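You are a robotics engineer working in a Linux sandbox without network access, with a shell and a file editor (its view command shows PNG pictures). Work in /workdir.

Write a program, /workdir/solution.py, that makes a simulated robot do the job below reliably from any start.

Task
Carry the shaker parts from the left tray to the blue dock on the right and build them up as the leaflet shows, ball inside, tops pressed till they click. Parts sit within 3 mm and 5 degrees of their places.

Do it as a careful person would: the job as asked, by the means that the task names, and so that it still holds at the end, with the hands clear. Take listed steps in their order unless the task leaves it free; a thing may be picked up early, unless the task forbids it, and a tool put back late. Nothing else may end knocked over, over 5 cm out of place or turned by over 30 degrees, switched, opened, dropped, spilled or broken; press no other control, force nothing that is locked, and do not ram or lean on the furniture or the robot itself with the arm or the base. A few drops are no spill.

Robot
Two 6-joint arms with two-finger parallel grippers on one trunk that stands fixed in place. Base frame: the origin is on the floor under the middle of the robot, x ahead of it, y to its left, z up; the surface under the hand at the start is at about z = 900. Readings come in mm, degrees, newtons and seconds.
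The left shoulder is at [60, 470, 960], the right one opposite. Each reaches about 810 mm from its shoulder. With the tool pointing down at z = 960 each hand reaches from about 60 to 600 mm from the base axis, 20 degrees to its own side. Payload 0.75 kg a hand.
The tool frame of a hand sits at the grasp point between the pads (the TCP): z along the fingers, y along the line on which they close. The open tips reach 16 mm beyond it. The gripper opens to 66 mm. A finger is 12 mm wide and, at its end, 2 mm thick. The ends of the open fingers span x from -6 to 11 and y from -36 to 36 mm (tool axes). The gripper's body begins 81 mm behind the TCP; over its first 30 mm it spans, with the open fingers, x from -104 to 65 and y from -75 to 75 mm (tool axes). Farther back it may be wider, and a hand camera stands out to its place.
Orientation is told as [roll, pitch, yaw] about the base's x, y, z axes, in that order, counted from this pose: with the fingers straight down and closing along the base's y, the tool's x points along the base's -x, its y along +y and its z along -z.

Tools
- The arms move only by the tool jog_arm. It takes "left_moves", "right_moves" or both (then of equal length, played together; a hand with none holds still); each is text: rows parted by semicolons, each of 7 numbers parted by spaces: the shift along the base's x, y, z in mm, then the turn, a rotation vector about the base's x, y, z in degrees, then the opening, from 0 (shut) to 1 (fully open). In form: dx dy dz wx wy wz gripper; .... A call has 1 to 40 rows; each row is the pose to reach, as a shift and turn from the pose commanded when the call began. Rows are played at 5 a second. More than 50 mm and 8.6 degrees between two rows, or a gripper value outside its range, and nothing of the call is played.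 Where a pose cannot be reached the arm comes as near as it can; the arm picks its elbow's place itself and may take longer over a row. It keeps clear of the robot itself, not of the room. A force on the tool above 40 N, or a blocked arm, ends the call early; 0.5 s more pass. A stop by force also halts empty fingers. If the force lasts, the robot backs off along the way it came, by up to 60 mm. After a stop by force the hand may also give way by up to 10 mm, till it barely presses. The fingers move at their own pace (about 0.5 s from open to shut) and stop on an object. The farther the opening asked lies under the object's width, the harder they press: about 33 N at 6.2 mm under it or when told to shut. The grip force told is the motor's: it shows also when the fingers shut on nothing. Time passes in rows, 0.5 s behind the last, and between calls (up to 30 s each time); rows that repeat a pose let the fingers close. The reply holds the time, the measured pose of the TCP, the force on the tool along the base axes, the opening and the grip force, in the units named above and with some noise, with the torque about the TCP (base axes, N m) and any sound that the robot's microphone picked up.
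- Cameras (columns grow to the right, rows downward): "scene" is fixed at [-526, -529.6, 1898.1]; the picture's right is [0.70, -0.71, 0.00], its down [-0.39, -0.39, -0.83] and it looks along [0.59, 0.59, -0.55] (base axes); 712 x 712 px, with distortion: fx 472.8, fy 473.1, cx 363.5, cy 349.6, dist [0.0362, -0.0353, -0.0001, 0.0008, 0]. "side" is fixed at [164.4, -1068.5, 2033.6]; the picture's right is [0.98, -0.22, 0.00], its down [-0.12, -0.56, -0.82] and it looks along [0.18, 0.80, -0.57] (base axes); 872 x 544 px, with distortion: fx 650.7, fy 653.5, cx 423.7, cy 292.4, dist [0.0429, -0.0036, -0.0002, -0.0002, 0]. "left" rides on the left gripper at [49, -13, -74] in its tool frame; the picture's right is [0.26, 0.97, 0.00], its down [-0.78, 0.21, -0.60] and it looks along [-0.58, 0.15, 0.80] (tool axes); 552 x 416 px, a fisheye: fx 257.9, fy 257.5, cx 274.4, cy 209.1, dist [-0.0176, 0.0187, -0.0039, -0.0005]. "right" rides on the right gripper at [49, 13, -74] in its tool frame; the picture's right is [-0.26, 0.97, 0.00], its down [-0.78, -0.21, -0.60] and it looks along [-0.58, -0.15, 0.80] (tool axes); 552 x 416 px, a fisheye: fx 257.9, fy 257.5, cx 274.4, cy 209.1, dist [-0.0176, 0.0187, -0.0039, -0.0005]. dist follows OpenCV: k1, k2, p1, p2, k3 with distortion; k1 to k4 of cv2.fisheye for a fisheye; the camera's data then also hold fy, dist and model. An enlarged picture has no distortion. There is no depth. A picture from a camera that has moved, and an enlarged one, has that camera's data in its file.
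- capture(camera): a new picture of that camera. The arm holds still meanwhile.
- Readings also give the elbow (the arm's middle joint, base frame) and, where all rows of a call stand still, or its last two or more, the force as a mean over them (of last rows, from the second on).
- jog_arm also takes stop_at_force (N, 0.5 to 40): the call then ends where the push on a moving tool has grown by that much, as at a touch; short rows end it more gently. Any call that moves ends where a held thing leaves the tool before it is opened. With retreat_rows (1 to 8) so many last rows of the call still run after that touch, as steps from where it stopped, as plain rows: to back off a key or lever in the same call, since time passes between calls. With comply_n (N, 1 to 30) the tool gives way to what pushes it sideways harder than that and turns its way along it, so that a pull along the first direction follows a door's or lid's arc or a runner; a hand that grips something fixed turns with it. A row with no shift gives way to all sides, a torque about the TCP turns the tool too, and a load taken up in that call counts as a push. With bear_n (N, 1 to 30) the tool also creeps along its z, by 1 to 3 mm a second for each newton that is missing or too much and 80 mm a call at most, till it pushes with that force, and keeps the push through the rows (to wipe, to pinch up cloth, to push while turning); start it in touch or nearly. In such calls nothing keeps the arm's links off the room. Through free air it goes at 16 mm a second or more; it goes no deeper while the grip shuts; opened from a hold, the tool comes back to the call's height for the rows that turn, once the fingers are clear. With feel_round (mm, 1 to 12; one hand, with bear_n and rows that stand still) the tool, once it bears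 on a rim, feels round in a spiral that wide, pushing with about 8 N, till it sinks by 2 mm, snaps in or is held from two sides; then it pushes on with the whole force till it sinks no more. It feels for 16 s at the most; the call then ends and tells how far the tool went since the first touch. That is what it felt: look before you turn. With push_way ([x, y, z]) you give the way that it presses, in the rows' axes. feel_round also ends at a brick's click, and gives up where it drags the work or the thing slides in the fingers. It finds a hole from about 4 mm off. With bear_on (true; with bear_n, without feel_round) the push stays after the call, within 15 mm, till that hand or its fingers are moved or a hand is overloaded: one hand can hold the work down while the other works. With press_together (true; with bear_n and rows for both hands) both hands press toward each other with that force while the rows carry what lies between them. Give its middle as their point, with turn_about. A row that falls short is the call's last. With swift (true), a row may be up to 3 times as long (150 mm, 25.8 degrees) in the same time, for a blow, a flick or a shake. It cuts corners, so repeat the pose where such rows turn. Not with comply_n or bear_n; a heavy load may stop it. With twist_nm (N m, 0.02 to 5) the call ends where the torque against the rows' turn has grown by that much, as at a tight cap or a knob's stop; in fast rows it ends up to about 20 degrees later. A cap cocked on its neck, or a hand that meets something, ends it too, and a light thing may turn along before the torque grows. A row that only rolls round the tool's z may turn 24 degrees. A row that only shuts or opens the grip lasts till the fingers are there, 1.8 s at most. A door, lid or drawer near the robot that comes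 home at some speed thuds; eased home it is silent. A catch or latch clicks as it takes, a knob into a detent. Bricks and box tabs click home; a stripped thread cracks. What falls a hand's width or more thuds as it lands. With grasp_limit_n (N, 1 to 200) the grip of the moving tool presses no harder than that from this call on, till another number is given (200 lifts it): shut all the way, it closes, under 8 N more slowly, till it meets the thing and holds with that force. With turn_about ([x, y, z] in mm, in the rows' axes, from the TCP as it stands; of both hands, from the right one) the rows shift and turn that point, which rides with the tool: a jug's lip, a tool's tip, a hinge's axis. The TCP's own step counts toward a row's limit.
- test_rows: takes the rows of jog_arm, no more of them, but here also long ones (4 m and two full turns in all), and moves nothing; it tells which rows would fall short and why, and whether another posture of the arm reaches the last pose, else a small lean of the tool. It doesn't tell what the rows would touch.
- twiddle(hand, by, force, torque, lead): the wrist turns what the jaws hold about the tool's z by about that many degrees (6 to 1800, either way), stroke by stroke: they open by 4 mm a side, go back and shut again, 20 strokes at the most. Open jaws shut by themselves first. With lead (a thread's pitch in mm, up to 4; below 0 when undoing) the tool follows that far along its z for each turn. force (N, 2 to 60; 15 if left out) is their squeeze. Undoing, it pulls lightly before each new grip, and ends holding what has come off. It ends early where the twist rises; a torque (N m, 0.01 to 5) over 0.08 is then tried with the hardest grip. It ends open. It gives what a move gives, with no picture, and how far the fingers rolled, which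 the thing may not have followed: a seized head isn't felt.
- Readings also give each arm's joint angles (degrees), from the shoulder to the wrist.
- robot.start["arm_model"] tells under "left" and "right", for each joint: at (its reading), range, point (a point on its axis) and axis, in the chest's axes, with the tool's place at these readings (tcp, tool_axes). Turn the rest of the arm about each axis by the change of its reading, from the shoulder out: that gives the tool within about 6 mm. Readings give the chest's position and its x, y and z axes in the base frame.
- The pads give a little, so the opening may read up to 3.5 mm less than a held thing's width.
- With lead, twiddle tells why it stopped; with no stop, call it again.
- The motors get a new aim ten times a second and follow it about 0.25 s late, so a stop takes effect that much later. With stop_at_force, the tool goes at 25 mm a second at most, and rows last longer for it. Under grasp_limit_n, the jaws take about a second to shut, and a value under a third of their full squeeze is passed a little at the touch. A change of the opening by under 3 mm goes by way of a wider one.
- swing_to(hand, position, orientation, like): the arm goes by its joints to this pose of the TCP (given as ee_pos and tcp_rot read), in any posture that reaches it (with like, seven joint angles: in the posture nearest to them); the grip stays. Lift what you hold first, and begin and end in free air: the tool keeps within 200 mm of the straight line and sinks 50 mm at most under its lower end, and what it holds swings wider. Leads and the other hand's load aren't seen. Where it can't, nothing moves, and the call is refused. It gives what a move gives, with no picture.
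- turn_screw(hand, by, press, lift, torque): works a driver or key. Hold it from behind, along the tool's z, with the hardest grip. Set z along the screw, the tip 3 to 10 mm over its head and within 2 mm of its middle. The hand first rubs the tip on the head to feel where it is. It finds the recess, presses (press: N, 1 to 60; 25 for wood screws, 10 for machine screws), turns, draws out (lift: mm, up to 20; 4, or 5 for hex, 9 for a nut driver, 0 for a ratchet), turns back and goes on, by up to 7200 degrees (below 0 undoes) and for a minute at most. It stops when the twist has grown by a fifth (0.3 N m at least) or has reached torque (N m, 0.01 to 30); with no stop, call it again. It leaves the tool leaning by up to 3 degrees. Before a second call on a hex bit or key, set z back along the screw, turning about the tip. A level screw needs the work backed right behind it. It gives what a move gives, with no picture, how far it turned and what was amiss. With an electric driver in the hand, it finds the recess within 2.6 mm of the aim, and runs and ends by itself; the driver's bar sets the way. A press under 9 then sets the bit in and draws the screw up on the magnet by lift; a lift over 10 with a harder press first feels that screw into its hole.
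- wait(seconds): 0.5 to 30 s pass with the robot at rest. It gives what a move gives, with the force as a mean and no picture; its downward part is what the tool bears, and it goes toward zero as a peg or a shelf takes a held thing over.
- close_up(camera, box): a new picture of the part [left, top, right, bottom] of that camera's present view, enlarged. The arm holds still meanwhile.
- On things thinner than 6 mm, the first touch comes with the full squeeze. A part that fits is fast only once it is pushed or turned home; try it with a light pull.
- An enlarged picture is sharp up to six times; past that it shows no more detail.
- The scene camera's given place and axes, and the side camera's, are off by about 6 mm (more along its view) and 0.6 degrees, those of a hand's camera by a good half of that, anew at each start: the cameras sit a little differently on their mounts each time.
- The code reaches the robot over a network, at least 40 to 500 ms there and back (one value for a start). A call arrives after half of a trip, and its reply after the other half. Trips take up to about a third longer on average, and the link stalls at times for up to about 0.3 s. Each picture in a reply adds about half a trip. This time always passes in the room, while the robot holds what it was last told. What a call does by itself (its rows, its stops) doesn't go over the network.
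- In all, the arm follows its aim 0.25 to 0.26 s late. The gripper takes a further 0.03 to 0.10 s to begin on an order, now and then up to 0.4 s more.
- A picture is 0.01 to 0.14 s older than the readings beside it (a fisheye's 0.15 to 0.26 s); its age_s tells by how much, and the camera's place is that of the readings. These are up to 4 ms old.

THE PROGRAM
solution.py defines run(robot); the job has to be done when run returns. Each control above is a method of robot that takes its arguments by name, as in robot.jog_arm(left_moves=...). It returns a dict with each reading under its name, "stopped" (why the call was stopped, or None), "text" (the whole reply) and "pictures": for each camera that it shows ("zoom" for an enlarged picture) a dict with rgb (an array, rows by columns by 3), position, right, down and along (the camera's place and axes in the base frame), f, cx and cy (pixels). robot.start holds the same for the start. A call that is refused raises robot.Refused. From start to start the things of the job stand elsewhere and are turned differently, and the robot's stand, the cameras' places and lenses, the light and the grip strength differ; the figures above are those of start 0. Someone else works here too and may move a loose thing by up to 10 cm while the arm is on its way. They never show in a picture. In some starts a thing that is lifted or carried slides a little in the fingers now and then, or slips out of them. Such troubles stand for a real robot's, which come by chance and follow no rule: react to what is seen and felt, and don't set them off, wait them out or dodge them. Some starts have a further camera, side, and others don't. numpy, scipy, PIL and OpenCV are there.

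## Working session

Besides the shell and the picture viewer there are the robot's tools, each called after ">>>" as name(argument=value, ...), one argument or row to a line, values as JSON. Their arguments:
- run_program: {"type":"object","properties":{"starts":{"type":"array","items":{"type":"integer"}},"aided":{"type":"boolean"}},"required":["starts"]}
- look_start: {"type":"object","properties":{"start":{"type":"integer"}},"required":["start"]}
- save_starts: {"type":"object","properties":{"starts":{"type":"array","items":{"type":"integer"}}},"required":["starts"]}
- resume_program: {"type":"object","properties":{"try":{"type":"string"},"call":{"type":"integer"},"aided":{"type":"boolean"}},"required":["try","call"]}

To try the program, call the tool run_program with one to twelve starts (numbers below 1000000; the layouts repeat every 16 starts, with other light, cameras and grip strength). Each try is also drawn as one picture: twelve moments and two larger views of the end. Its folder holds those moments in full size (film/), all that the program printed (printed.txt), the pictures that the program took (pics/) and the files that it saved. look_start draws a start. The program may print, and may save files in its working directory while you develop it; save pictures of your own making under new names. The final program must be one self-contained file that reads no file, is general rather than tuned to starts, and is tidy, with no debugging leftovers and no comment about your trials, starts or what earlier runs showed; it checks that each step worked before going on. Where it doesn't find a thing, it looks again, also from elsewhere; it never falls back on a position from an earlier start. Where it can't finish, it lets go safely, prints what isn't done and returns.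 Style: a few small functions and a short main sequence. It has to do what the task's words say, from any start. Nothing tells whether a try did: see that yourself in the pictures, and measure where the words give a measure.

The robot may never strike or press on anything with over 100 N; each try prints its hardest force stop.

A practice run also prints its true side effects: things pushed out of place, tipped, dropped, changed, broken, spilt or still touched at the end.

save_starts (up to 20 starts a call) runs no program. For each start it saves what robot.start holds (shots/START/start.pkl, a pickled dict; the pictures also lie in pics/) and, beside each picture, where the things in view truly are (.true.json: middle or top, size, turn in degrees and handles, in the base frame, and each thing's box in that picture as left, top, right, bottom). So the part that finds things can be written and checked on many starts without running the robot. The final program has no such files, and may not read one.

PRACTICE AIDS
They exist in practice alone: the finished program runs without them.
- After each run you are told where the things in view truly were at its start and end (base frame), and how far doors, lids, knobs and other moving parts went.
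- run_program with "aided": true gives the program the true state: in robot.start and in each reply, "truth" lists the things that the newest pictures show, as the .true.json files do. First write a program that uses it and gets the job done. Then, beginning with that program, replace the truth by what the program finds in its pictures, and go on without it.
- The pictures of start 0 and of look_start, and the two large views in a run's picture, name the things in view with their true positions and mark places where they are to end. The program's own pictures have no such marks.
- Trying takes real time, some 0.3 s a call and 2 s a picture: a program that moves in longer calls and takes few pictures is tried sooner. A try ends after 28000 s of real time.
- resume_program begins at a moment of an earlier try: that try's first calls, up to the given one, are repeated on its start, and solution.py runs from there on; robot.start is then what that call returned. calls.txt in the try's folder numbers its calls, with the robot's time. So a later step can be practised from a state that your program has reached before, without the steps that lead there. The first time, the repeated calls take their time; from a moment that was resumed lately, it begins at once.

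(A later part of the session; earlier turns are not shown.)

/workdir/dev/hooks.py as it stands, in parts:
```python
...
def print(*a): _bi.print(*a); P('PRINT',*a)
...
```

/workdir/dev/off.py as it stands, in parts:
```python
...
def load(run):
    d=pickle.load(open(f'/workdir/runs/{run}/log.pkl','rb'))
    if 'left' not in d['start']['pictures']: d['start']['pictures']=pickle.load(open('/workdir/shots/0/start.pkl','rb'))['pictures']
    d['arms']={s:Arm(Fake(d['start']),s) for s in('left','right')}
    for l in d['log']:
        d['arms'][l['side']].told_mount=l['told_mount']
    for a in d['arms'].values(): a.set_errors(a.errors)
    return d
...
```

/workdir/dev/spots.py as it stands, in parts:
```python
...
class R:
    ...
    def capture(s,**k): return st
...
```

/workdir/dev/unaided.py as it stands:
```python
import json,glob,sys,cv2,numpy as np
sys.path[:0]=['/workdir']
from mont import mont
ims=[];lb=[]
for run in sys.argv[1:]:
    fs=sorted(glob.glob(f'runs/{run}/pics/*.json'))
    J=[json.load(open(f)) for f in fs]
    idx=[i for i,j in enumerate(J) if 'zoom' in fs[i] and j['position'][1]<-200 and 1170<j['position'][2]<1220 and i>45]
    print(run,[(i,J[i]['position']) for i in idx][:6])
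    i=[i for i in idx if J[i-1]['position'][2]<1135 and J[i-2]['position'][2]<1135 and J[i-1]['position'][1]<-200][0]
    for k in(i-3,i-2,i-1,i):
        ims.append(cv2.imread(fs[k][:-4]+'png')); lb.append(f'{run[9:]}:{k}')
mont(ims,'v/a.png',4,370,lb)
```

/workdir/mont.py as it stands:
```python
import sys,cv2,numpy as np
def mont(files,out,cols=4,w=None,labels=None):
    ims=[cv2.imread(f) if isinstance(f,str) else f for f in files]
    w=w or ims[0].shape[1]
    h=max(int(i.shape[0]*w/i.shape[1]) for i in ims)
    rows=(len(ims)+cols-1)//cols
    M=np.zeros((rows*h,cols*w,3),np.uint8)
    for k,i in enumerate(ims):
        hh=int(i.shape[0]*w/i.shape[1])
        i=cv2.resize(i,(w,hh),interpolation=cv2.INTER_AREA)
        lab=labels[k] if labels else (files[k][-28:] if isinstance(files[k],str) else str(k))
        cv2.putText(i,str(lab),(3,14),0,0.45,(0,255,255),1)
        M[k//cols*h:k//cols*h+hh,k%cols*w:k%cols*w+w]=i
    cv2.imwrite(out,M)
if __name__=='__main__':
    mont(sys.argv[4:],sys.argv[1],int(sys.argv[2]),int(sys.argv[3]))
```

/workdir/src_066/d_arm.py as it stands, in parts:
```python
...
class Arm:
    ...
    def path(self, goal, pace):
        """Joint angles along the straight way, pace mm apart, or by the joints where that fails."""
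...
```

```bash
cd /workdir && for d in runs/045* runs/046* runs/047* runs/049* runs/05[3-9]* runs/06[0-2]*; do echo "== $d"; cut -c1-230 $d/printed.txt; [ -f $d/out.txt ] && grep -a "BALL\|REL\|DROP" $d/out.txt | cut -c1-200 | head -12; done; cat dev/exppluck.py dev/exprel.py dev/expball.py
```

```text
== runs/045_start9607
446.1 [422.5, -388.8, 1028.2] 35.4 0.1 None
None [([421.0, -388.0, 969.0], 0, 112.0), ([423.0, -392.0, 936.0], 26, 157.0)] None
None [([421.0, -388.0, 969.0], 0, 112.0), ([423.0, -392.0, 936.0], 26, 157.0)] None
None [([421.0, -388.0, 969.0], 0, 112.0), ([423.0, -392.0, 936.0], 26, 157.0)] None
448.4 [422.2, -388.7, 1027.7] 35.4 0.1 None
[([421.0, -388.0, 969.0], 0, 112.0), ([423.0, -392.0, 936.0], 26, 157.0)]
== runs/046_start9607
444.9 [422.4, -388.4, 1028.8] 30.8 21.6 None
mode 0
446.1 [422.4, -388.7, 1028.4] 35.7 0.2 None
[([423.0, -392.0, 936.0], 26, 157.0)]
== runs/047_start9607
444.9 [422.4, -388.4, 1028.8] 30.8 21.6 None
mode 1
[([421.0, -388.0, 1017.0], 2, 157.0)]
446.7 [422.5, -388.4, 1028.2] 30.8 21.7 None
447.8 [422.4, -388.5, 1028.0] 35.6 0.0 None
[([420.0, -387.0, 936.0], 3, 158.0)]
== runs/049_start9607
([422.4, -388.7, 1028.4], 33.7, 0.2)
([422.6, -388.6, 1028.3], 38.4, 0.1)
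([422.3, -389.0, 1028.0], 38.4, 0.1)
([422.1, -388.7, 1029.2], 38.4, 0.2)
([421.7, -388.0, 1031.0], 40.9, 0.0)
([422.0, -387.9, 1033.0], 43.3, 0.0)
([422.1, -387.8, 1034.5], 44.1, 0.0)
([421.4, -388.4, 1035.4], 45.2, 0.1)
== runs/053_start11219
G 35 [375.0, -434.9, 1032.0] 34.5 None None
after [([369.0, -441.0, 936.0], 6, 102.0), ([371.0, -438.0, 969.0], 0, -67.0)] [374.9, -434.9, 1031.8] [2.2, -0.8, 9.2] 34.5 0.0
== runs/054_start11219
before [([371.0, -438.0, 1020.0], 4, 102.0), ([371.0, -438.0, 969.0], 0, -67.0)] [374.4, -435.2, 1032.5] [2.3, -0.6, 9.2] 30.1 20.5
G 29 [375.2, -434.7, 1031.4] 30.9 None None
eased [([371.0, -437.0, 1019.0], 4, 102.0), ([371.0, -438.0, 969.0], 0, -67.0)] [375.1, -434.7, 1031.2] [2.2, -0.8, 9.3] 30.9 6.5
G 35 [375.1, -434.4, 1031.1] 35.1 None None
after [([371.0, -436.0, 936.0], 7, 102.0), ([371.0, -438.0, 969.0], 0, -67.0)] [375.1, -434.4, 1031.1] [2.4, -0.8, 9.3] 35.1 0.1
== runs/055_start11219
before [([371.0, -438.0, 1020.0], 4, 102.0), ([371.0, -438.0, 969.0], 0, -67.0)] [374.4, -435.2, 1032.5] [2.3, -0.6, 9.2] 30.1 20.5
again [([371.0, -438.0, 1020.0], 4, 102.0), ([371.0, -438.0, 969.0], 0, -67.0)] [374.4, -435.1, 1032.1] [2.3, -0.6, 9.2] 30.1 20.1
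G 21 [374.4, -435.1, 1031.9] 30.1 None None
G 21 [374.3, -435.0, 1031.8] 30.1 None None
G 21 [374.3, -435.0, 1031.6] 30.1 None None
G 21 [374.2, -435.0, 1031.7] 30.1 None None
G 21 [374.2, -434.9, 1031.5] 30.1 None None
G 21 [374.1, -434.9, 1031.2] 30.1 None None
G 21 [374.0, -434.6, 1030.7] 30.1 None None
G 21 [374.0, -434.5, 1030.5] 30.1 None None
still [([370.0, -437.0, 1018.0], 4, 102.0), ([371.0, -438.0, 969.0], 0, -67.0)] [374.0, -434.5, 1030.4] [2.3, -0.4, 9.3] 30.1 20.5
G 35 [374.0, -434.5, 1030.2] 34.4 None None
after [([370.0, -439.0, 936.0], 3, 102.0), ([371.0, -438.0, 969.0], 0, -67.0)] [374.1, -434.5, 1030.2] [2.3, -0.4, 9.3] 34.4 0.1
G 21 [374.0, -434.5, 1030.2] 20.3 None None
G 35 [374.1, -434.6, 1030.2] 34.5 None None
G 21 [374.2, -434.7, 1030.2] 20.6 None None
G 35 [374.1, -434.5, 1030.2] 34.6 None None
G 21 [374.2, -434.5, 1030.2] 20.7 None None
G 35 [374.3, -434.6, 1030.2] 34.4 None None
G 35 [374.3, -434.6, 1030.3] 34.4 None None
G 35 [374.4, -434.6, 1030.3] 34.4 None None
G 35 [374.4, -434.6, 1030.3] 34.4 None None
== runs/056_start11219
[([367.0, -442.0, 936.0], 12, 102.0), ([370.0, -439.0, 969.0], 2, -67.0), ([371.0, -438.0, 1046.0], 3, -169.0)] [370.0, -437.2, 1077.4] [2.4, -22.8, 8.9] [4.5, -1.2, 9.9] {'name': 'strainer top', 'centre': [371.0, -438.0, 1046.0],
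== runs/057_start11219
G 37 [375.0, -434.9, 1032.0] 37.5 None None
after [([369.0, -441.0, 936.0], 6, 102.0), ([371.0, -438.0, 969.0], 0, -67.0)] [374.9, -434.9, 1031.8] [2.2, -0.8, 9.2] 37.5 0.0
== runs/058_start11219
[([369.0, -441.0, 936.0], 6), ([371.0, -438.0, 969.0], 0)] None
[([369.0, -441.0, 936.0], 6), ([371.0, -438.0, 969.0], 0)] None
[([369.0, -441.0, 936.0], 6), ([371.0, -438.0, 969.0], 0)] None
[([369.0, -441.0, 936.0], 6), ([371.0, -438.0, 969.0], 0)] None
== runs/059_start11219
G 36 [375.0, -434.2, 1031.6] 36.2 None None
after [([371.0, -437.0, 936.0], 4, 102.0), ([371.0, -438.0, 969.0], 0, -67.0)] [374.9, -434.2, 1031.4] [2.2, -0.8, 9.3] 36.2 0.0
== runs/060_start8088
G 36 [376.5, -337.1, 1029.2] 37.5 None None
after [([372.0, -338.0, 936.0], 2, -4.0), ([371.0, -338.0, 969.0], 0, 23.0)] [376.4, -337.1, 1029.2] [-0.6, -1.6, 17.1] 35.1 0.1
== runs/061_start7201
G 36 [471.2, -285.0, 1038.5] 35.9 thud None
after [([471.0, -288.0, 936.0], 3, -147.0), ([471.0, -288.0, 969.0], 0, -11.0)] [471.2, -285.0, 1038.4] [1.8, -11.3, 21.4] 35.9 0.1
== runs/062_start4807
G 36 [420.6, -388.0, 1028.0] 36.1 None None
after [([420.0, -387.0, 936.0], 4, 158.0), ([421.0, -387.0, 969.0], 0, 111.0)] [420.5, -387.7, 1027.9] [3.6, -6.5, 6.8] 36.1 0.0


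# ======== development: plucking the tin
def offs(scene):
    arm=scene.right; approach(scene,arm,BALL.centre(scene.goal(BALL)),0,0,260)
    b=sight(scene,arm,BALL,(scene.goal(BALL),STANDING)); t={o['name']:o for o in LAST['truth']}
    return b.pose,np.subtract(t['chilling ball']['centre'],t['shaker tin']['centre'])[:2],t['shaker tin']['centre']
def pluck(scene,d,side):
    arm=scene.right
    def aim():
        top=place(scene.poses[TIN]@frame(UP*(TIN.height-6)))
        return frame(top)@attitude(bearing(top-arm.shoulder),0)@frame([0,3*side,0]-TIP)
    travel(scene,arm,raised(aim(),25)); arm.settle(raised(aim(),14),1.5)
    scene.poses[TIN]=measure(scene,arm,MOUTH,(scene.poses[TIN],SEATED)); goal=aim()
    arm.land(goal,beyond=0); arm.centre(goal)
    w=2*(TIN.radius_at(TIN.height-6)+3-d)
    arm.grip(w,6); arm.rest(); w1=arm.width
    tipped=measure(scene,arm,MOUTH,(scene.poses[TIN],HELD))
    sh=(inv(goal)@(tipped-scene.poses[TIN])@frame(UP*TIN.height))[:3,3]
    arm.grip(FULL_OPEN); arm.land(goal,beyond=0)
    back=measure(scene,arm,MOUTH,(scene.poses[TIN],SEATED))
    sb=(inv(goal)@(back-scene.poses[TIN])@frame(UP*TIN.height))[:3,3]
    arm.move(raised(goal,30),8)
    return goal,w1-w,sh,sb
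def _run(robot):
    scene, mishaps = Scene(Arm(robot,'left'), Arm(robot,'right')), (Trouble, robot.Refused); calibrate(scene); arm=scene.right
    for part in(TIN,BALL): persist(scene,part,mishaps)
    p,t,c=offs(scene); P('EXP start',place(p-scene.goal(BALL)),t,c)
    for k,d in enumerate(DD):
        side=1 if k%2 else -1
        goal,dw,sh,sb=pluck(scene,d,side); p,t,c=offs(scene)
        P('EXP',d,side,'dw %.1f'%dw,'tipped',sh[:2]*side,'back',sb[:2]*side,'ball',place(p)[:2],'true(tool)',(goal[:2,:2].T@t)*side,c[:2])
DD=[1,1,1.5,1.5,2,2,2.5,2.5,3,3,2,2,1.5,1.5]
def run(robot):
    def T(tag):
        r=robot.capture(camera='right'); t={o['name']:o for o in r['truth']}; w=robot.wait(seconds=0.5)
        print(tag,[(t[n]['centre'],t[n]['tilt'],t[n]['yaw']) for n in('chilling ball','shaker tin') if n in t],w['right_ee_pos'],w['right_tcp_rot'],w['right_width'],w['right_gripper_force'])
    def G(*ws,**k):
        r=robot.jog_arm(right_moves='; '.join('0 0 0 0 0 0 %.3f'%(w/66) for w in ws),**k); print('G',ws[-1],r['right_ee_pos'],r['right_width'],r.get('heard'),r['stopped'])
    SEQ(G,T)


# ======== development: how the ball falls and rolls
def TT(arm):
    r=arm.robot.close_up(camera=arm.side,box=[176,108,376,308]); t={o['name']:o for o in r['truth']}
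    return [(t[n]['centre'],t[n]['tilt'],t[n]['yaw']) for n in('chilling ball','shaker tin','strainer top') if n in t and t[n]['centre'][1]<0]
def drops(scene):
    arm=scene.right; find(scene,BALL); shift(scene,BALL)
    spot=scene.lane(0,-170)
    for k in range(20):
        cost,grasp=plan(scene,arm,BALL,frame(spot+82*UP)@SPINS); pick(scene,arm,BALL,grasp)
        target=placing(scene,arm,frame(spot+82*UP)@SPINS); goal=target@inv(arm.hold)
        travel(scene,arm,raised(goal,20)); arm.settle(raised(goal,5),2); arm.land(goal,beyond=0)
        check_hold(scene,arm); before=arm.pose@arm.hold; p0=arm.pose; t0=[t['centre'] for t in LAST['truth'] if t['name']=='chilling ball']; h=BALL.centre(arm.hold); w=arm.width
        m=k%4
        if m==0: arm.grip(36,6)
        if m==1: arm.grip(38,1)
        if m==2: arm.grip(29,3); arm.rest(); check_hold_=arm.width; arm.grip(38,1)
        if m==3: arm.grip(36,30)
        arm.load=None; arm.rest(); p1=arm.pose
        guess=frame([*place(before)[:2],COUNTER]); s=sight(scene,arm,BALL,(guess,STANDING)); t1=[(t['centre'],t['tilt']) for t in LAST['truth'] if t['name']=='chilling ball']
        P('DROP',m,'hold',h,'w',w,'hand',gap(p1,p0)[:3],'ball',(BALL.centre(s.pose)-BALL.centre(before)),'%.2f'%s.match,'true',np.subtract(t1[0][0],t0[0]) if t0 and t1 else None,t1 and t1[0][1],'y axis',p0[:2,1])
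        scene.poses[BALL]=s.pose
        if s.match<0.6: find(scene,BALL)
def landings(scene,mishaps):
    arm=scene.right
    for part in(TIN,BALL): persist(scene,part,mishaps)
    find(scene,STRAINER); fetch(scene,STRAINER)
    def down(goal):
        while gap(arm.pose,goal)[2]>2.5 and arm.push<9:
            arm.nudge(goal,1.5)
            if gap(arm.pose,goal)[2]<11: P('STEP',gap(arm.pose,goal)[:3],arm.push,*TT(arm))
    for off in [(0,0),(1,0),(-1,0),(0,1),(0,-1),(2,0),(-2,0),(0,2),(0,-2),(0,0)]:
        target=bring_over(scene,STRAINER); goal=frame((*off,0))@target@inv(arm.hold); P('TRIAL',off); down(goal); arm.relax(goal)
    for way in [(1,0,0),(0,1,0)]:
        for s in [*np.arange(.5,4,.5),*np.arange(3,-4,-.5),*np.arange(-3,.1,.5)]:
            for _ in range(2): arm.nudge(frame(np.multiply(way,s))@goal,np.clip(gap(arm.pose,goal)[2]-3,-.5,.5))
            P('SIDE',gap(arm.pose,goal)[:3],arm.push,*TT(arm))
def _run(robot):
    scene, mishaps = Scene(Arm(robot,'left'), Arm(robot,'right')), (Trouble, robot.Refused); calibrate(scene)
    if OUT['key'] in DROPKEYS: drops(scene)
    else: landings(scene,mishaps)
DROPKEYS=(1622.3,1401.0)
```

```bash
cd /workdir && python dev/unaided.py 066_start14404 066_start14414 066_start14412 063_start12808; cat dev/cn.py dev/pp.py
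```

```text
066_start14404 [(55, [311.7, -366.9, 1202.5]), (85, [309.7, -367.8, 1202.2]), (121, [414.7, -312.6, 1187.0]), (140, [314.6, -357.4, 1200.0]), (141, [312.8, -355.7, 1200.3]), (157, [359.6, -344.9, 1180.1])]
066_start14414 [(56, [308.1, -373.2, 1204.2]), (92, [414.4, -314.5, 1191.1]), (111, [310.0, -358.5, 1204.5]), (112, [310.5, -358.5, 1204.3]), (129, [361.4, -341.0, 1180.4]), (130, [361.0, -343.2, 1170.6])]
066_start14412 [(60, [259.1, -374.4, 1208.5]), (98, [364.0, -313.1, 1196.4]), (118, [258.1, -366.0, 1205.0]), (119, [259.1, -366.8, 1205.5]), (122, [382.0, -206.0, 1210.0]), (123, [382.0, -206.1, 1210.0])]
063_start12808 [(85, [358.8, -316.9, 1196.0]), (93, [251.2, -377.1, 1208.7]), (112, [255.7, -366.8, 1201.1]), (113, [255.2, -366.8, 1203.1]), (130, [321.6, -337.1, 1186.9]), (131, [322.7, -337.3, 1177.4])]
"""picture file numbers -> call numbers of an unaided run"""
import glob,json,os,sys
run,a,b=sys.argv[1],int(sys.argv[2]),int(sys.argv[3])
fs=sorted((int(os.path.basename(f).split('_')[0]),f) for f in glob.glob(f'runs/{run}/pics/*.json')); fs=[f for f in fs if f[0]]
L=[l.split() for l in open(f'runs/{run}/calls.txt') if l[0].isdigit()]
pics=[l[0] for l in L if l[3] in('capture','close_up')]
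print(*[f"{n}=call {c} {[round(v) for v in json.load(open(f))['position']]};" for (n,f),c in zip(fs,pics) if a<=n<=b and json.load(open(f))['position'][1]<-200])
"""pictures of an unaided run between two calls"""
import json,glob,os,sys,cv2
sys.path[:0]=['/workdir']
from mont import mont
run,a,b=sys.argv[1],int(sys.argv[2]),int(sys.argv[3])
fs=sorted((int(os.path.basename(f).split('_')[0]),f) for f in glob.glob(f'runs/{run}/pics/*.json'))
fs=[(n,f) for n,f in fs if a<=n<=b]
print(*[(n,[round(v) for v in json.load(open(f))['position']]) for n,f in fs])
if len(sys.argv)>4: mont([cv2.imread(f[:-4]+'png') for n,f in fs],'v/a.png',int(sys.argv[4]),300,[str(n) for n,f in fs])
```

View /workdir/v/a.png

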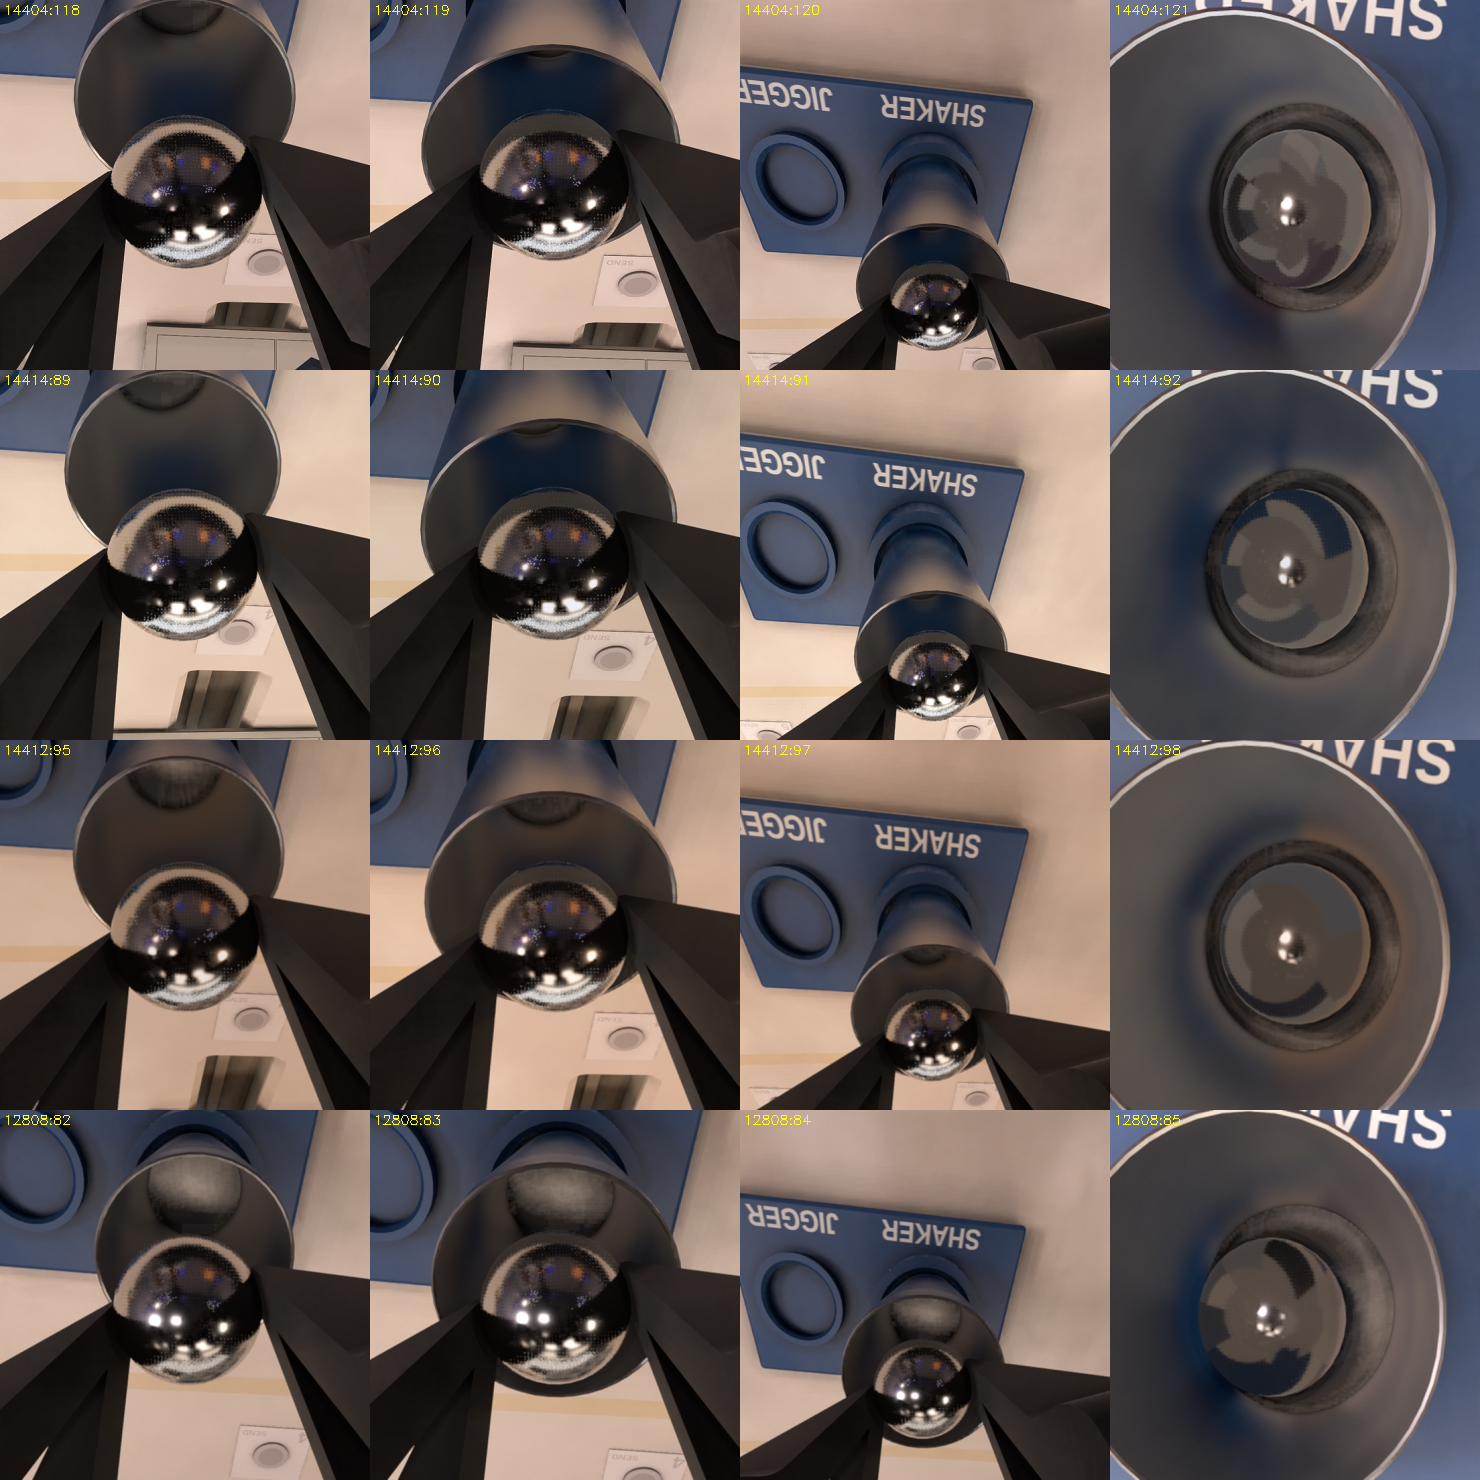

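```bash
cd /workdir && python dev/cn.py 066_start14404 115 175; python dev/cn.py 066_start14414 88 145; sed -n '560,566p' runs/066_start14404/calls.txt | cut -c1-250; ls runs/066_start14404
```

```text
172=call 146 [312, -367, 1202];

560 729.7 s close_up
561 732.0 s jog_arm
562 737.2 s jog_arm
563 738.3 s wait
564 738.4 s close_up
565 741.1 s jog_arm
566 742.3 s jog_arm
calls.txt
film
film.png
pics
printed.txt
solution.py
```

```bash
cd /workdir && cat dev/cn2.py; cat > dev/cn3.py <<'E'
"""index of picture -> call number and camera place (right side only)"""
import glob,json,os,sys
run,a,b=sys.argv[1],int(sys.argv[2]),int(sys.argv[3])
allf=sorted(glob.glob(f'runs/{run}/pics/*.json'))
fs=[(i,f) for i,f in enumerate(allf) if int(os.path.basename(f).split('_')[0])]
L=[l.split() for l in open(f'runs/{run}/calls.txt') if l[0].isdigit()]
pics=[l[0] for l in L if l[3] in('capture','close_up')]
print(len(fs),len(pics))
print(*[f"{n}=call {c} {[round(v) for v in json.load(open(f))['position']]};" for (n,f),c in zip(fs,pics) if a<=n<=b and json.load(open(f))['position'][1]<-250])
E
python dev/cn3.py 066_start14404 115 195; python dev/cn3.py 066_start14414 88 165
```

```text
"""picture file numbers -> call numbers of an unaided run"""
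import glob,json,os,sys
run,a,b=sys.argv[1],int(sys.argv[2]),int(sys.argv[3])
fs=sorted((int(os.path.basename(f).split('_')[0]),f) for f in glob.glob(f'runs/{run}/pics/*.json')); fs=[f for f in fs if f[0]]
L=[l.split() for l in open(f'runs/{run}/calls.txt') if l[0].isdigit()]
pics=[l[0] for l in L if l[3] in('capture','close_up')]
print(*[f"{n}=call {c} {[round(v) for v in json.load(open(f))['position']]};" for (n,f),c in zip(fs,pics) if a<=n<=b])
178 178
117=call 497 [359, -343, 1137]; 118=call 500 [361, -346, 1128]; 119=call 518 [360, -345, 1102]; 120=call 520 [360, -345, 1101]; 121=call 532 [415, -313, 1187]; 137=call 605 [377, -338, 1166]; 138=call 608 [354, -346, 1156]; 139=call 625 [353, -347, 1132]; 140=call 632 [315, -357, 1200]; 141=call 658 [313, -356, 1200]; 157=call 732 [360, -345, 1180]; 158=call 735 [362, -346, 1169]; 159=call 751 [364, -343, 1141]; 160=call 760 [313, -356, 1223]; 161=call 784 [311, -356, 1224]; 177=call 862 [350, -454, 1069]; 178=call 865 [350, -454, 1060]; 179=call 884 [352, -454, 1034]; 180=call 892 [286, -411, 1146]; 181=call 895 [313, -357, 1223];
150 150
88=call 327 [359, -342, 1137]; 89=call 330 [358, -344, 1128]; 90=call 347 [358, -343, 1102]; 91=call 349 [358, -343, 1102]; 92=call 361 [414, -314, 1191]; 108=call 435 [376, -336, 1162]; 109=call 438 [352, -344, 1153]; 110=call 457 [352, -345, 1127]; 111=call 464 [310, -358, 1204]; 112=call 493 [310, -358, 1204]; 129=call 577 [361, -341, 1180]; 130=call 580 [361, -343, 1171]; 131=call 601 [359, -341, 1140]; 132=call 608 [309, -356, 1225]; 133=call 631 [311, -356, 1226]; 149=call 699 [406, -481, 1086]; 150=call 702 [405, -482, 1075]; 151=call 720 [405, -481, 1046]; 152=call 729 [282, -414, 1150]; 153=call 732 [308, -356, 1226];
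```

```bash
cd /workdir && cat > dev/peek.py <<'E'
def run(robot):
    r=robot.capture(camera='right'); w=robot.start
    print([(o['name'][-5:],o['centre'],o['tilt'],o['yaw']) for o in r['truth'] if o['name'] in('chilling ball','shaker tin','strainer top','shaker cap') and o['centre'][1]<-200],[w.get('right_'+k) for k in('ee_pos','tcp_rot','width','ft_force')])
E
cp dev/peek.py solution.py
```

```text
(no output)
```

>>> resume_program(
  try="066_start14404",
  call=631,
  aided=true,
)

```text
start 14404: the program ran to its end; ended at 828 s after 1 calls; force stops 0; side effects: none; picture: runs/067_start14404/film.png
truly, at the start (base frame, mm): shaker tin middle [360.0, 380.0, 957.0], turned -90.0 degrees; chilling ball middle [456.0, 403.0, 920.0], turned -147.0 degrees; copper jigger middle [534.0, 162.0, 935.0], turned -84.0 degrees; strainer top middle [372.0, 227.0, 930.0], turned 91.0 degrees; shaker cap middle [285.0, 202.0, 911.0], turned 43.0 degrees; shaker dock middle [420.0, -370.0, 920.0], turned -90.0 degrees; drying tray middle [405.0, 285.0, 906.0], turned -90.0 degrees; plastic cup middle [400.0, 510.0, 944.0], turned -90.0 degrees; plastic cup middle [360.0, 610.0, 944.0], turned 60.0 degrees; plastic cup middle [510.0, 510.0, 944.0], turned 10.0 degrees; lane five send button middle [629.0, -494.0, 902.0], slid to -0.0 (shut 0.0, open 2.0); sponge middle [370.0, -810.0, 916.0]; plastic cup middle [470.0, 600.0, 944.0], turned -40.0 degrees
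truly, at the end (base frame, mm): shaker tin middle [421.0, -338.0, 969.0], turned -169.0 degrees; chilling ball middle [424.0, -336.0, 936.0], turned 58.0 degrees; copper jigger middle [534.0, 162.0, 935.0], turned -84.0 degrees; strainer top middle [421.0, -338.0, 1040.0], turned 47.0 degrees; shaker cap middle [285.0, 202.0, 911.0], turned 43.0 degrees; shaker dock middle [420.0, -370.0, 920.0], turned -90.0 degrees; plastic cup middle [400.0, 510.0, 944.0], turned -90.0 degrees; plastic cup middle [360.0, 610.0, 944.0], turned 60.0 degrees; lane four send button middle [611.0, -261.0, 902.0], slid to -0.0 (shut 0.0, open 2.0); drying tray middle [405.0, 285.0, 906.0], turned -90.0 degrees; lane five send button middle [629.0, -494.0, 902.0], slid to -0.0 (shut 0.0, open 2.0); plastic cup middle [510.0, 510.0, 944.0], turned 10.0 degrees; plastic cup middle [470.0, 600.0, 944.0], turned -40.0 degrees; tall glass middle [400.0, 740.0, 975.0], turned -90.0 degrees
truly, parts that move: lane five send button slides from 0 (shut) to 2 (open) mm: -0 at the start, -0 to -0 on the way, -0 at the end; lane four send button slides from 0 (shut) to 2 (open) mm: -0 at the start, -0 to -0 on the way, -0 at the end; lane three send button slides from 0 (shut) to 2 (open) mm: -0 at the start, -0 to -0 on the way, -0 at the end; lane six send button slides from 0 (shut) to 2 (open) mm: -0 at the start, -0 to -0 on the way, -0 at the end; lane two send button slides from 0 (shut) to 2 (open) mm: -0 at the start, -0 to -0 on the way, -0 at the end; lane one send button slides from 0 (shut) to 2 (open) mm: -0 at the start, -0 to -0 on the way, -0 at the end
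[('r tin', [421.0, -338.0, 969.0], 0, -169.0), (' ball', [424.0, -336.0, 936.0], 18, 58.0), ('r top', [421.0, -338.0, 1040.0], 0, 47.0)] [[386.9, -346.7, 1148.7], [-0.1, -21.0, 18.6], 65.6, [4.7, 1.8, 4.3]]
```

>>> resume_program(
  try="066_start14414",
  call=463,
  aided=true,
)

```text
start 14414: the program ran to its end; ended at 727 s after 1 calls; force stops 0; side effects: none; picture: runs/068_start14414/film.png
truly, at the start (base frame, mm): shaker tin middle [386.0, 380.0, 957.0], turned -172.0 degrees; chilling ball middle [554.0, 337.0, 916.0], turned -53.0 degrees; copper jigger middle [472.0, 89.0, 935.0], turned -81.0 degrees; strainer top middle [382.0, 235.0, 930.0], turned -104.0 degrees; shaker cap middle [541.0, 183.0, 911.0], turned -36.0 degrees; drying tray middle [403.0, 289.0, 906.0], turned -90.0 degrees; shaker dock middle [420.0, -370.0, 920.0], turned -90.0 degrees; plastic cup middle [400.0, 510.0, 944.0], turned -90.0 degrees; lane two send button middle [621.0, 202.0, 902.0], slid to -0.0 (shut 0.0, open 2.0); lane five send button middle [629.0, -494.0, 902.0], slid to -0.0 (shut 0.0, open 2.0); plastic cup middle [510.0, 510.0, 944.0], turned 10.0 degrees; sponge middle [370.0, -810.0, 916.0]; plastic cup middle [360.0, 610.0, 944.0], turned 60.0 degrees
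truly, at the end (base frame, mm): shaker tin middle [421.0, -337.0, 969.0], turned 123.0 degrees; chilling ball middle [423.0, -337.0, 936.0], turned -106.0 degrees; copper jigger middle [472.0, 89.0, 935.0], turned -81.0 degrees; strainer top middle [420.0, -338.0, 1040.0], turned -152.0 degrees; shaker cap middle [541.0, 183.0, 911.0], turned -36.0 degrees; shaker dock middle [420.0, -370.0, 920.0], turned -90.0 degrees; plastic cup middle [400.0, 510.0, 944.0], turned -90.0 degrees; plastic cup middle [360.0, 610.0, 944.0], turned 60.0 degrees; lane four send button middle [611.0, -261.0, 902.0], slid to -0.0 (shut 0.0, open 2.0); drying tray middle [403.0, 289.0, 906.0], turned -90.0 degrees; lane five send button middle [629.0, -494.0, 902.0], slid to -0.0 (shut 0.0, open 2.0); plastic cup middle [510.0, 510.0, 944.0], turned 10.0 degrees; plastic cup middle [470.0, 600.0, 944.0], turned -40.0 degrees; tall glass middle [400.0, 740.0, 975.0], turned -90.0 degrees
truly, parts that move: lane two send button slides from 0 (shut) to 2 (open) mm: -0 at the start, -0 to -0 on the way, -0 at the end; lane five send button slides from 0 (shut) to 2 (open) mm: -0 at the start, -0 to -0 on the way, -0 at the end; lane four send button slides from 0 (shut) to 2 (open) mm: -0 at the start, -0 to -0 on the way, -0 at the end; lane three send button slides from 0 (shut) to 2 (open) mm: -0 at the start, -0 to -0 on the way, -0 at the end; lane six send button slides from 0 (shut) to 2 (open) mm: -0 at the start, -0 to -0 on the way, -0 at the end; lane one send button slides from 0 (shut) to 2 (open) mm: -0 at the start, -0 to -0 on the way, -0 at the end
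[('r tin', [421.0, -337.0, 969.0], 0, 123.0), (' ball', [423.0, -337.0, 936.0], 154, -106.0), ('r top', [420.0, -338.0, 1040.0], 0, -152.0)] [[383.3, -347.3, 1154.9], [0.4, -22.4, 18.4], 66.2, [4.4, 2.1, 3.2]]
```

>>> resume_program(
  try="066_start14404",
  call=624,
  aided=true,
)

```text
start 14404: the program ran to its end; ended at 817 s after 1 calls; force stops 0; side effects: sk strainer is still touched; picture: runs/069_start14404/film.png
truly, at the start (base frame, mm): shaker tin middle [360.0, 380.0, 957.0], turned -90.0 degrees; chilling ball middle [456.0, 403.0, 920.0], turned -147.0 degrees; copper jigger middle [534.0, 162.0, 935.0], turned -84.0 degrees; strainer top middle [372.0, 227.0, 930.0], turned 91.0 degrees; shaker cap middle [285.0, 202.0, 911.0], turned 43.0 degrees; shaker dock middle [420.0, -370.0, 920.0], turned -90.0 degrees; drying tray middle [405.0, 285.0, 906.0], turned -90.0 degrees; plastic cup middle [400.0, 510.0, 944.0], turned -90.0 degrees; plastic cup middle [360.0, 610.0, 944.0], turned 60.0 degrees; plastic cup middle [510.0, 510.0, 944.0], turned 10.0 degrees; lane five send button middle [629.0, -494.0, 902.0], slid to -0.0 (shut 0.0, open 2.0); sponge middle [370.0, -810.0, 916.0]; plastic cup middle [470.0, 600.0, 944.0], turned -40.0 degrees
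truly, at the end (base frame, mm): shaker tin middle [421.0, -338.0, 969.0], turned -168.0 degrees; chilling ball middle [425.0, -336.0, 936.0], turned 59.0 degrees; copper jigger middle [534.0, 162.0, 935.0], turned -84.0 degrees; strainer top middle [422.0, -337.0, 1042.0], turned 47.0 degrees; shaker cap middle [285.0, 202.0, 911.0], turned 43.0 degrees; shaker dock middle [420.0, -370.0, 920.0], turned -90.0 degrees; lane four send button middle [611.0, -261.0, 902.0], slid to -0.0 (shut 0.0, open 2.0); lane five send button middle [629.0, -494.0, 902.0], slid to -0.0 (shut 0.0, open 2.0); plastic cup middle [400.0, 510.0, 944.0], turned -90.0 degrees; plastic cup middle [360.0, 610.0, 944.0], turned 60.0 degrees; drying tray middle [405.0, 285.0, 906.0], turned -90.0 degrees; plastic cup middle [510.0, 510.0, 944.0], turned 10.0 degrees; plastic cup middle [470.0, 600.0, 944.0], turned -40.0 degrees; lane three send button middle [607.0, -30.0, 902.0], slid to -0.0 (shut 0.0, open 2.0); tall glass middle [400.0, 740.0, 975.0], turned -90.0 degrees; leaflet middle [795.0, -142.0, 1033.0], turned -93.0 degrees
truly, parts that move: lane five send button slides from 0 (shut) to 2 (open) mm: -0 at the start, -0 to -0 on the way, -0 at the end; lane four send button slides from 0 (shut) to 2 (open) mm: -0 at the start, -0 to -0 on the way, -0 at the end; lane three send button slides from 0 (shut) to 2 (open) mm: -0 at the start, -0 to -0 on the way, -0 at the end; lane six send button slides from 0 (shut) to 2 (open) mm: -0 at the start, -0 to -0 on the way, -0 at the end; lane two send button slides from 0 (shut) to 2 (open) mm: -0 at the start, -0 to -0 on the way, -0 at the end; lane one send button slides from 0 (shut) to 2 (open) mm: -0 at the start, -0 to -0 on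 the way, -0 at the end
[('r tin', [421.0, -338.0, 969.0], 1, -168.0), (' ball', [425.0, -336.0, 936.0], 21, 59.0), ('r top', [422.0, -337.0, 1042.0], 1, 47.0)] [[421.7, -337.7, 1075.2], [-0.4, -16.9, 18.7], 26.4, [3.0, 1.2, 2.6]]
```

```bash
cd /workdir && python - <<'E'
import glob,cv2,sys
from mont import mont
ims=[];lb=[]
for run,idx in(('066_start14404',(121,137,138,139)),('066_start14414',(92,108,109,110))):
    fs=sorted(glob.glob(f'runs/{run}/pics/*.json'))
    for i in idx: ims.append(cv2.imread(fs[i][:-4]+'png')); lb.append(f'{run[9:]}:{i}')
mont(ims,'v/a.png',4,380,lb)
E
sed -n '605,634p' runs/066_start14404/calls.txt | tr '\n' ';'
```

```text
605 799.8 s close_up;606 801.6 s jog_arm;607 802.7 s wait;608 802.8 s close_up;609 804.9 s jog_arm;610 805.7 s jog_arm;611 806.5 s jog_arm;612 807.3 s jog_arm;613 808.0 s jog_arm;614 808.8 s jog_arm;615 809.6 s jog_arm;616 810.4 s jog_arm;617 811.2 s jog_arm;618 812.0 s jog_arm;619 812.7 s jog_arm;620 813.5 s jog_arm;621 814.3 s jog_arm;622 815.1 s jog_arm;623 815.8 s jog_arm;624 816.9 s wait;625 817.0 s close_up;626 820.6 s jog_arm;627 822.6 s jog_arm;628 824.2 s jog_arm;629 825.4 s jog_arm;630 826.8 s jog_arm;631 827.9 s wait;632 828.0 s close_up;633 830.8 s jog_arm;634 831.9 s jog_arm;
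```

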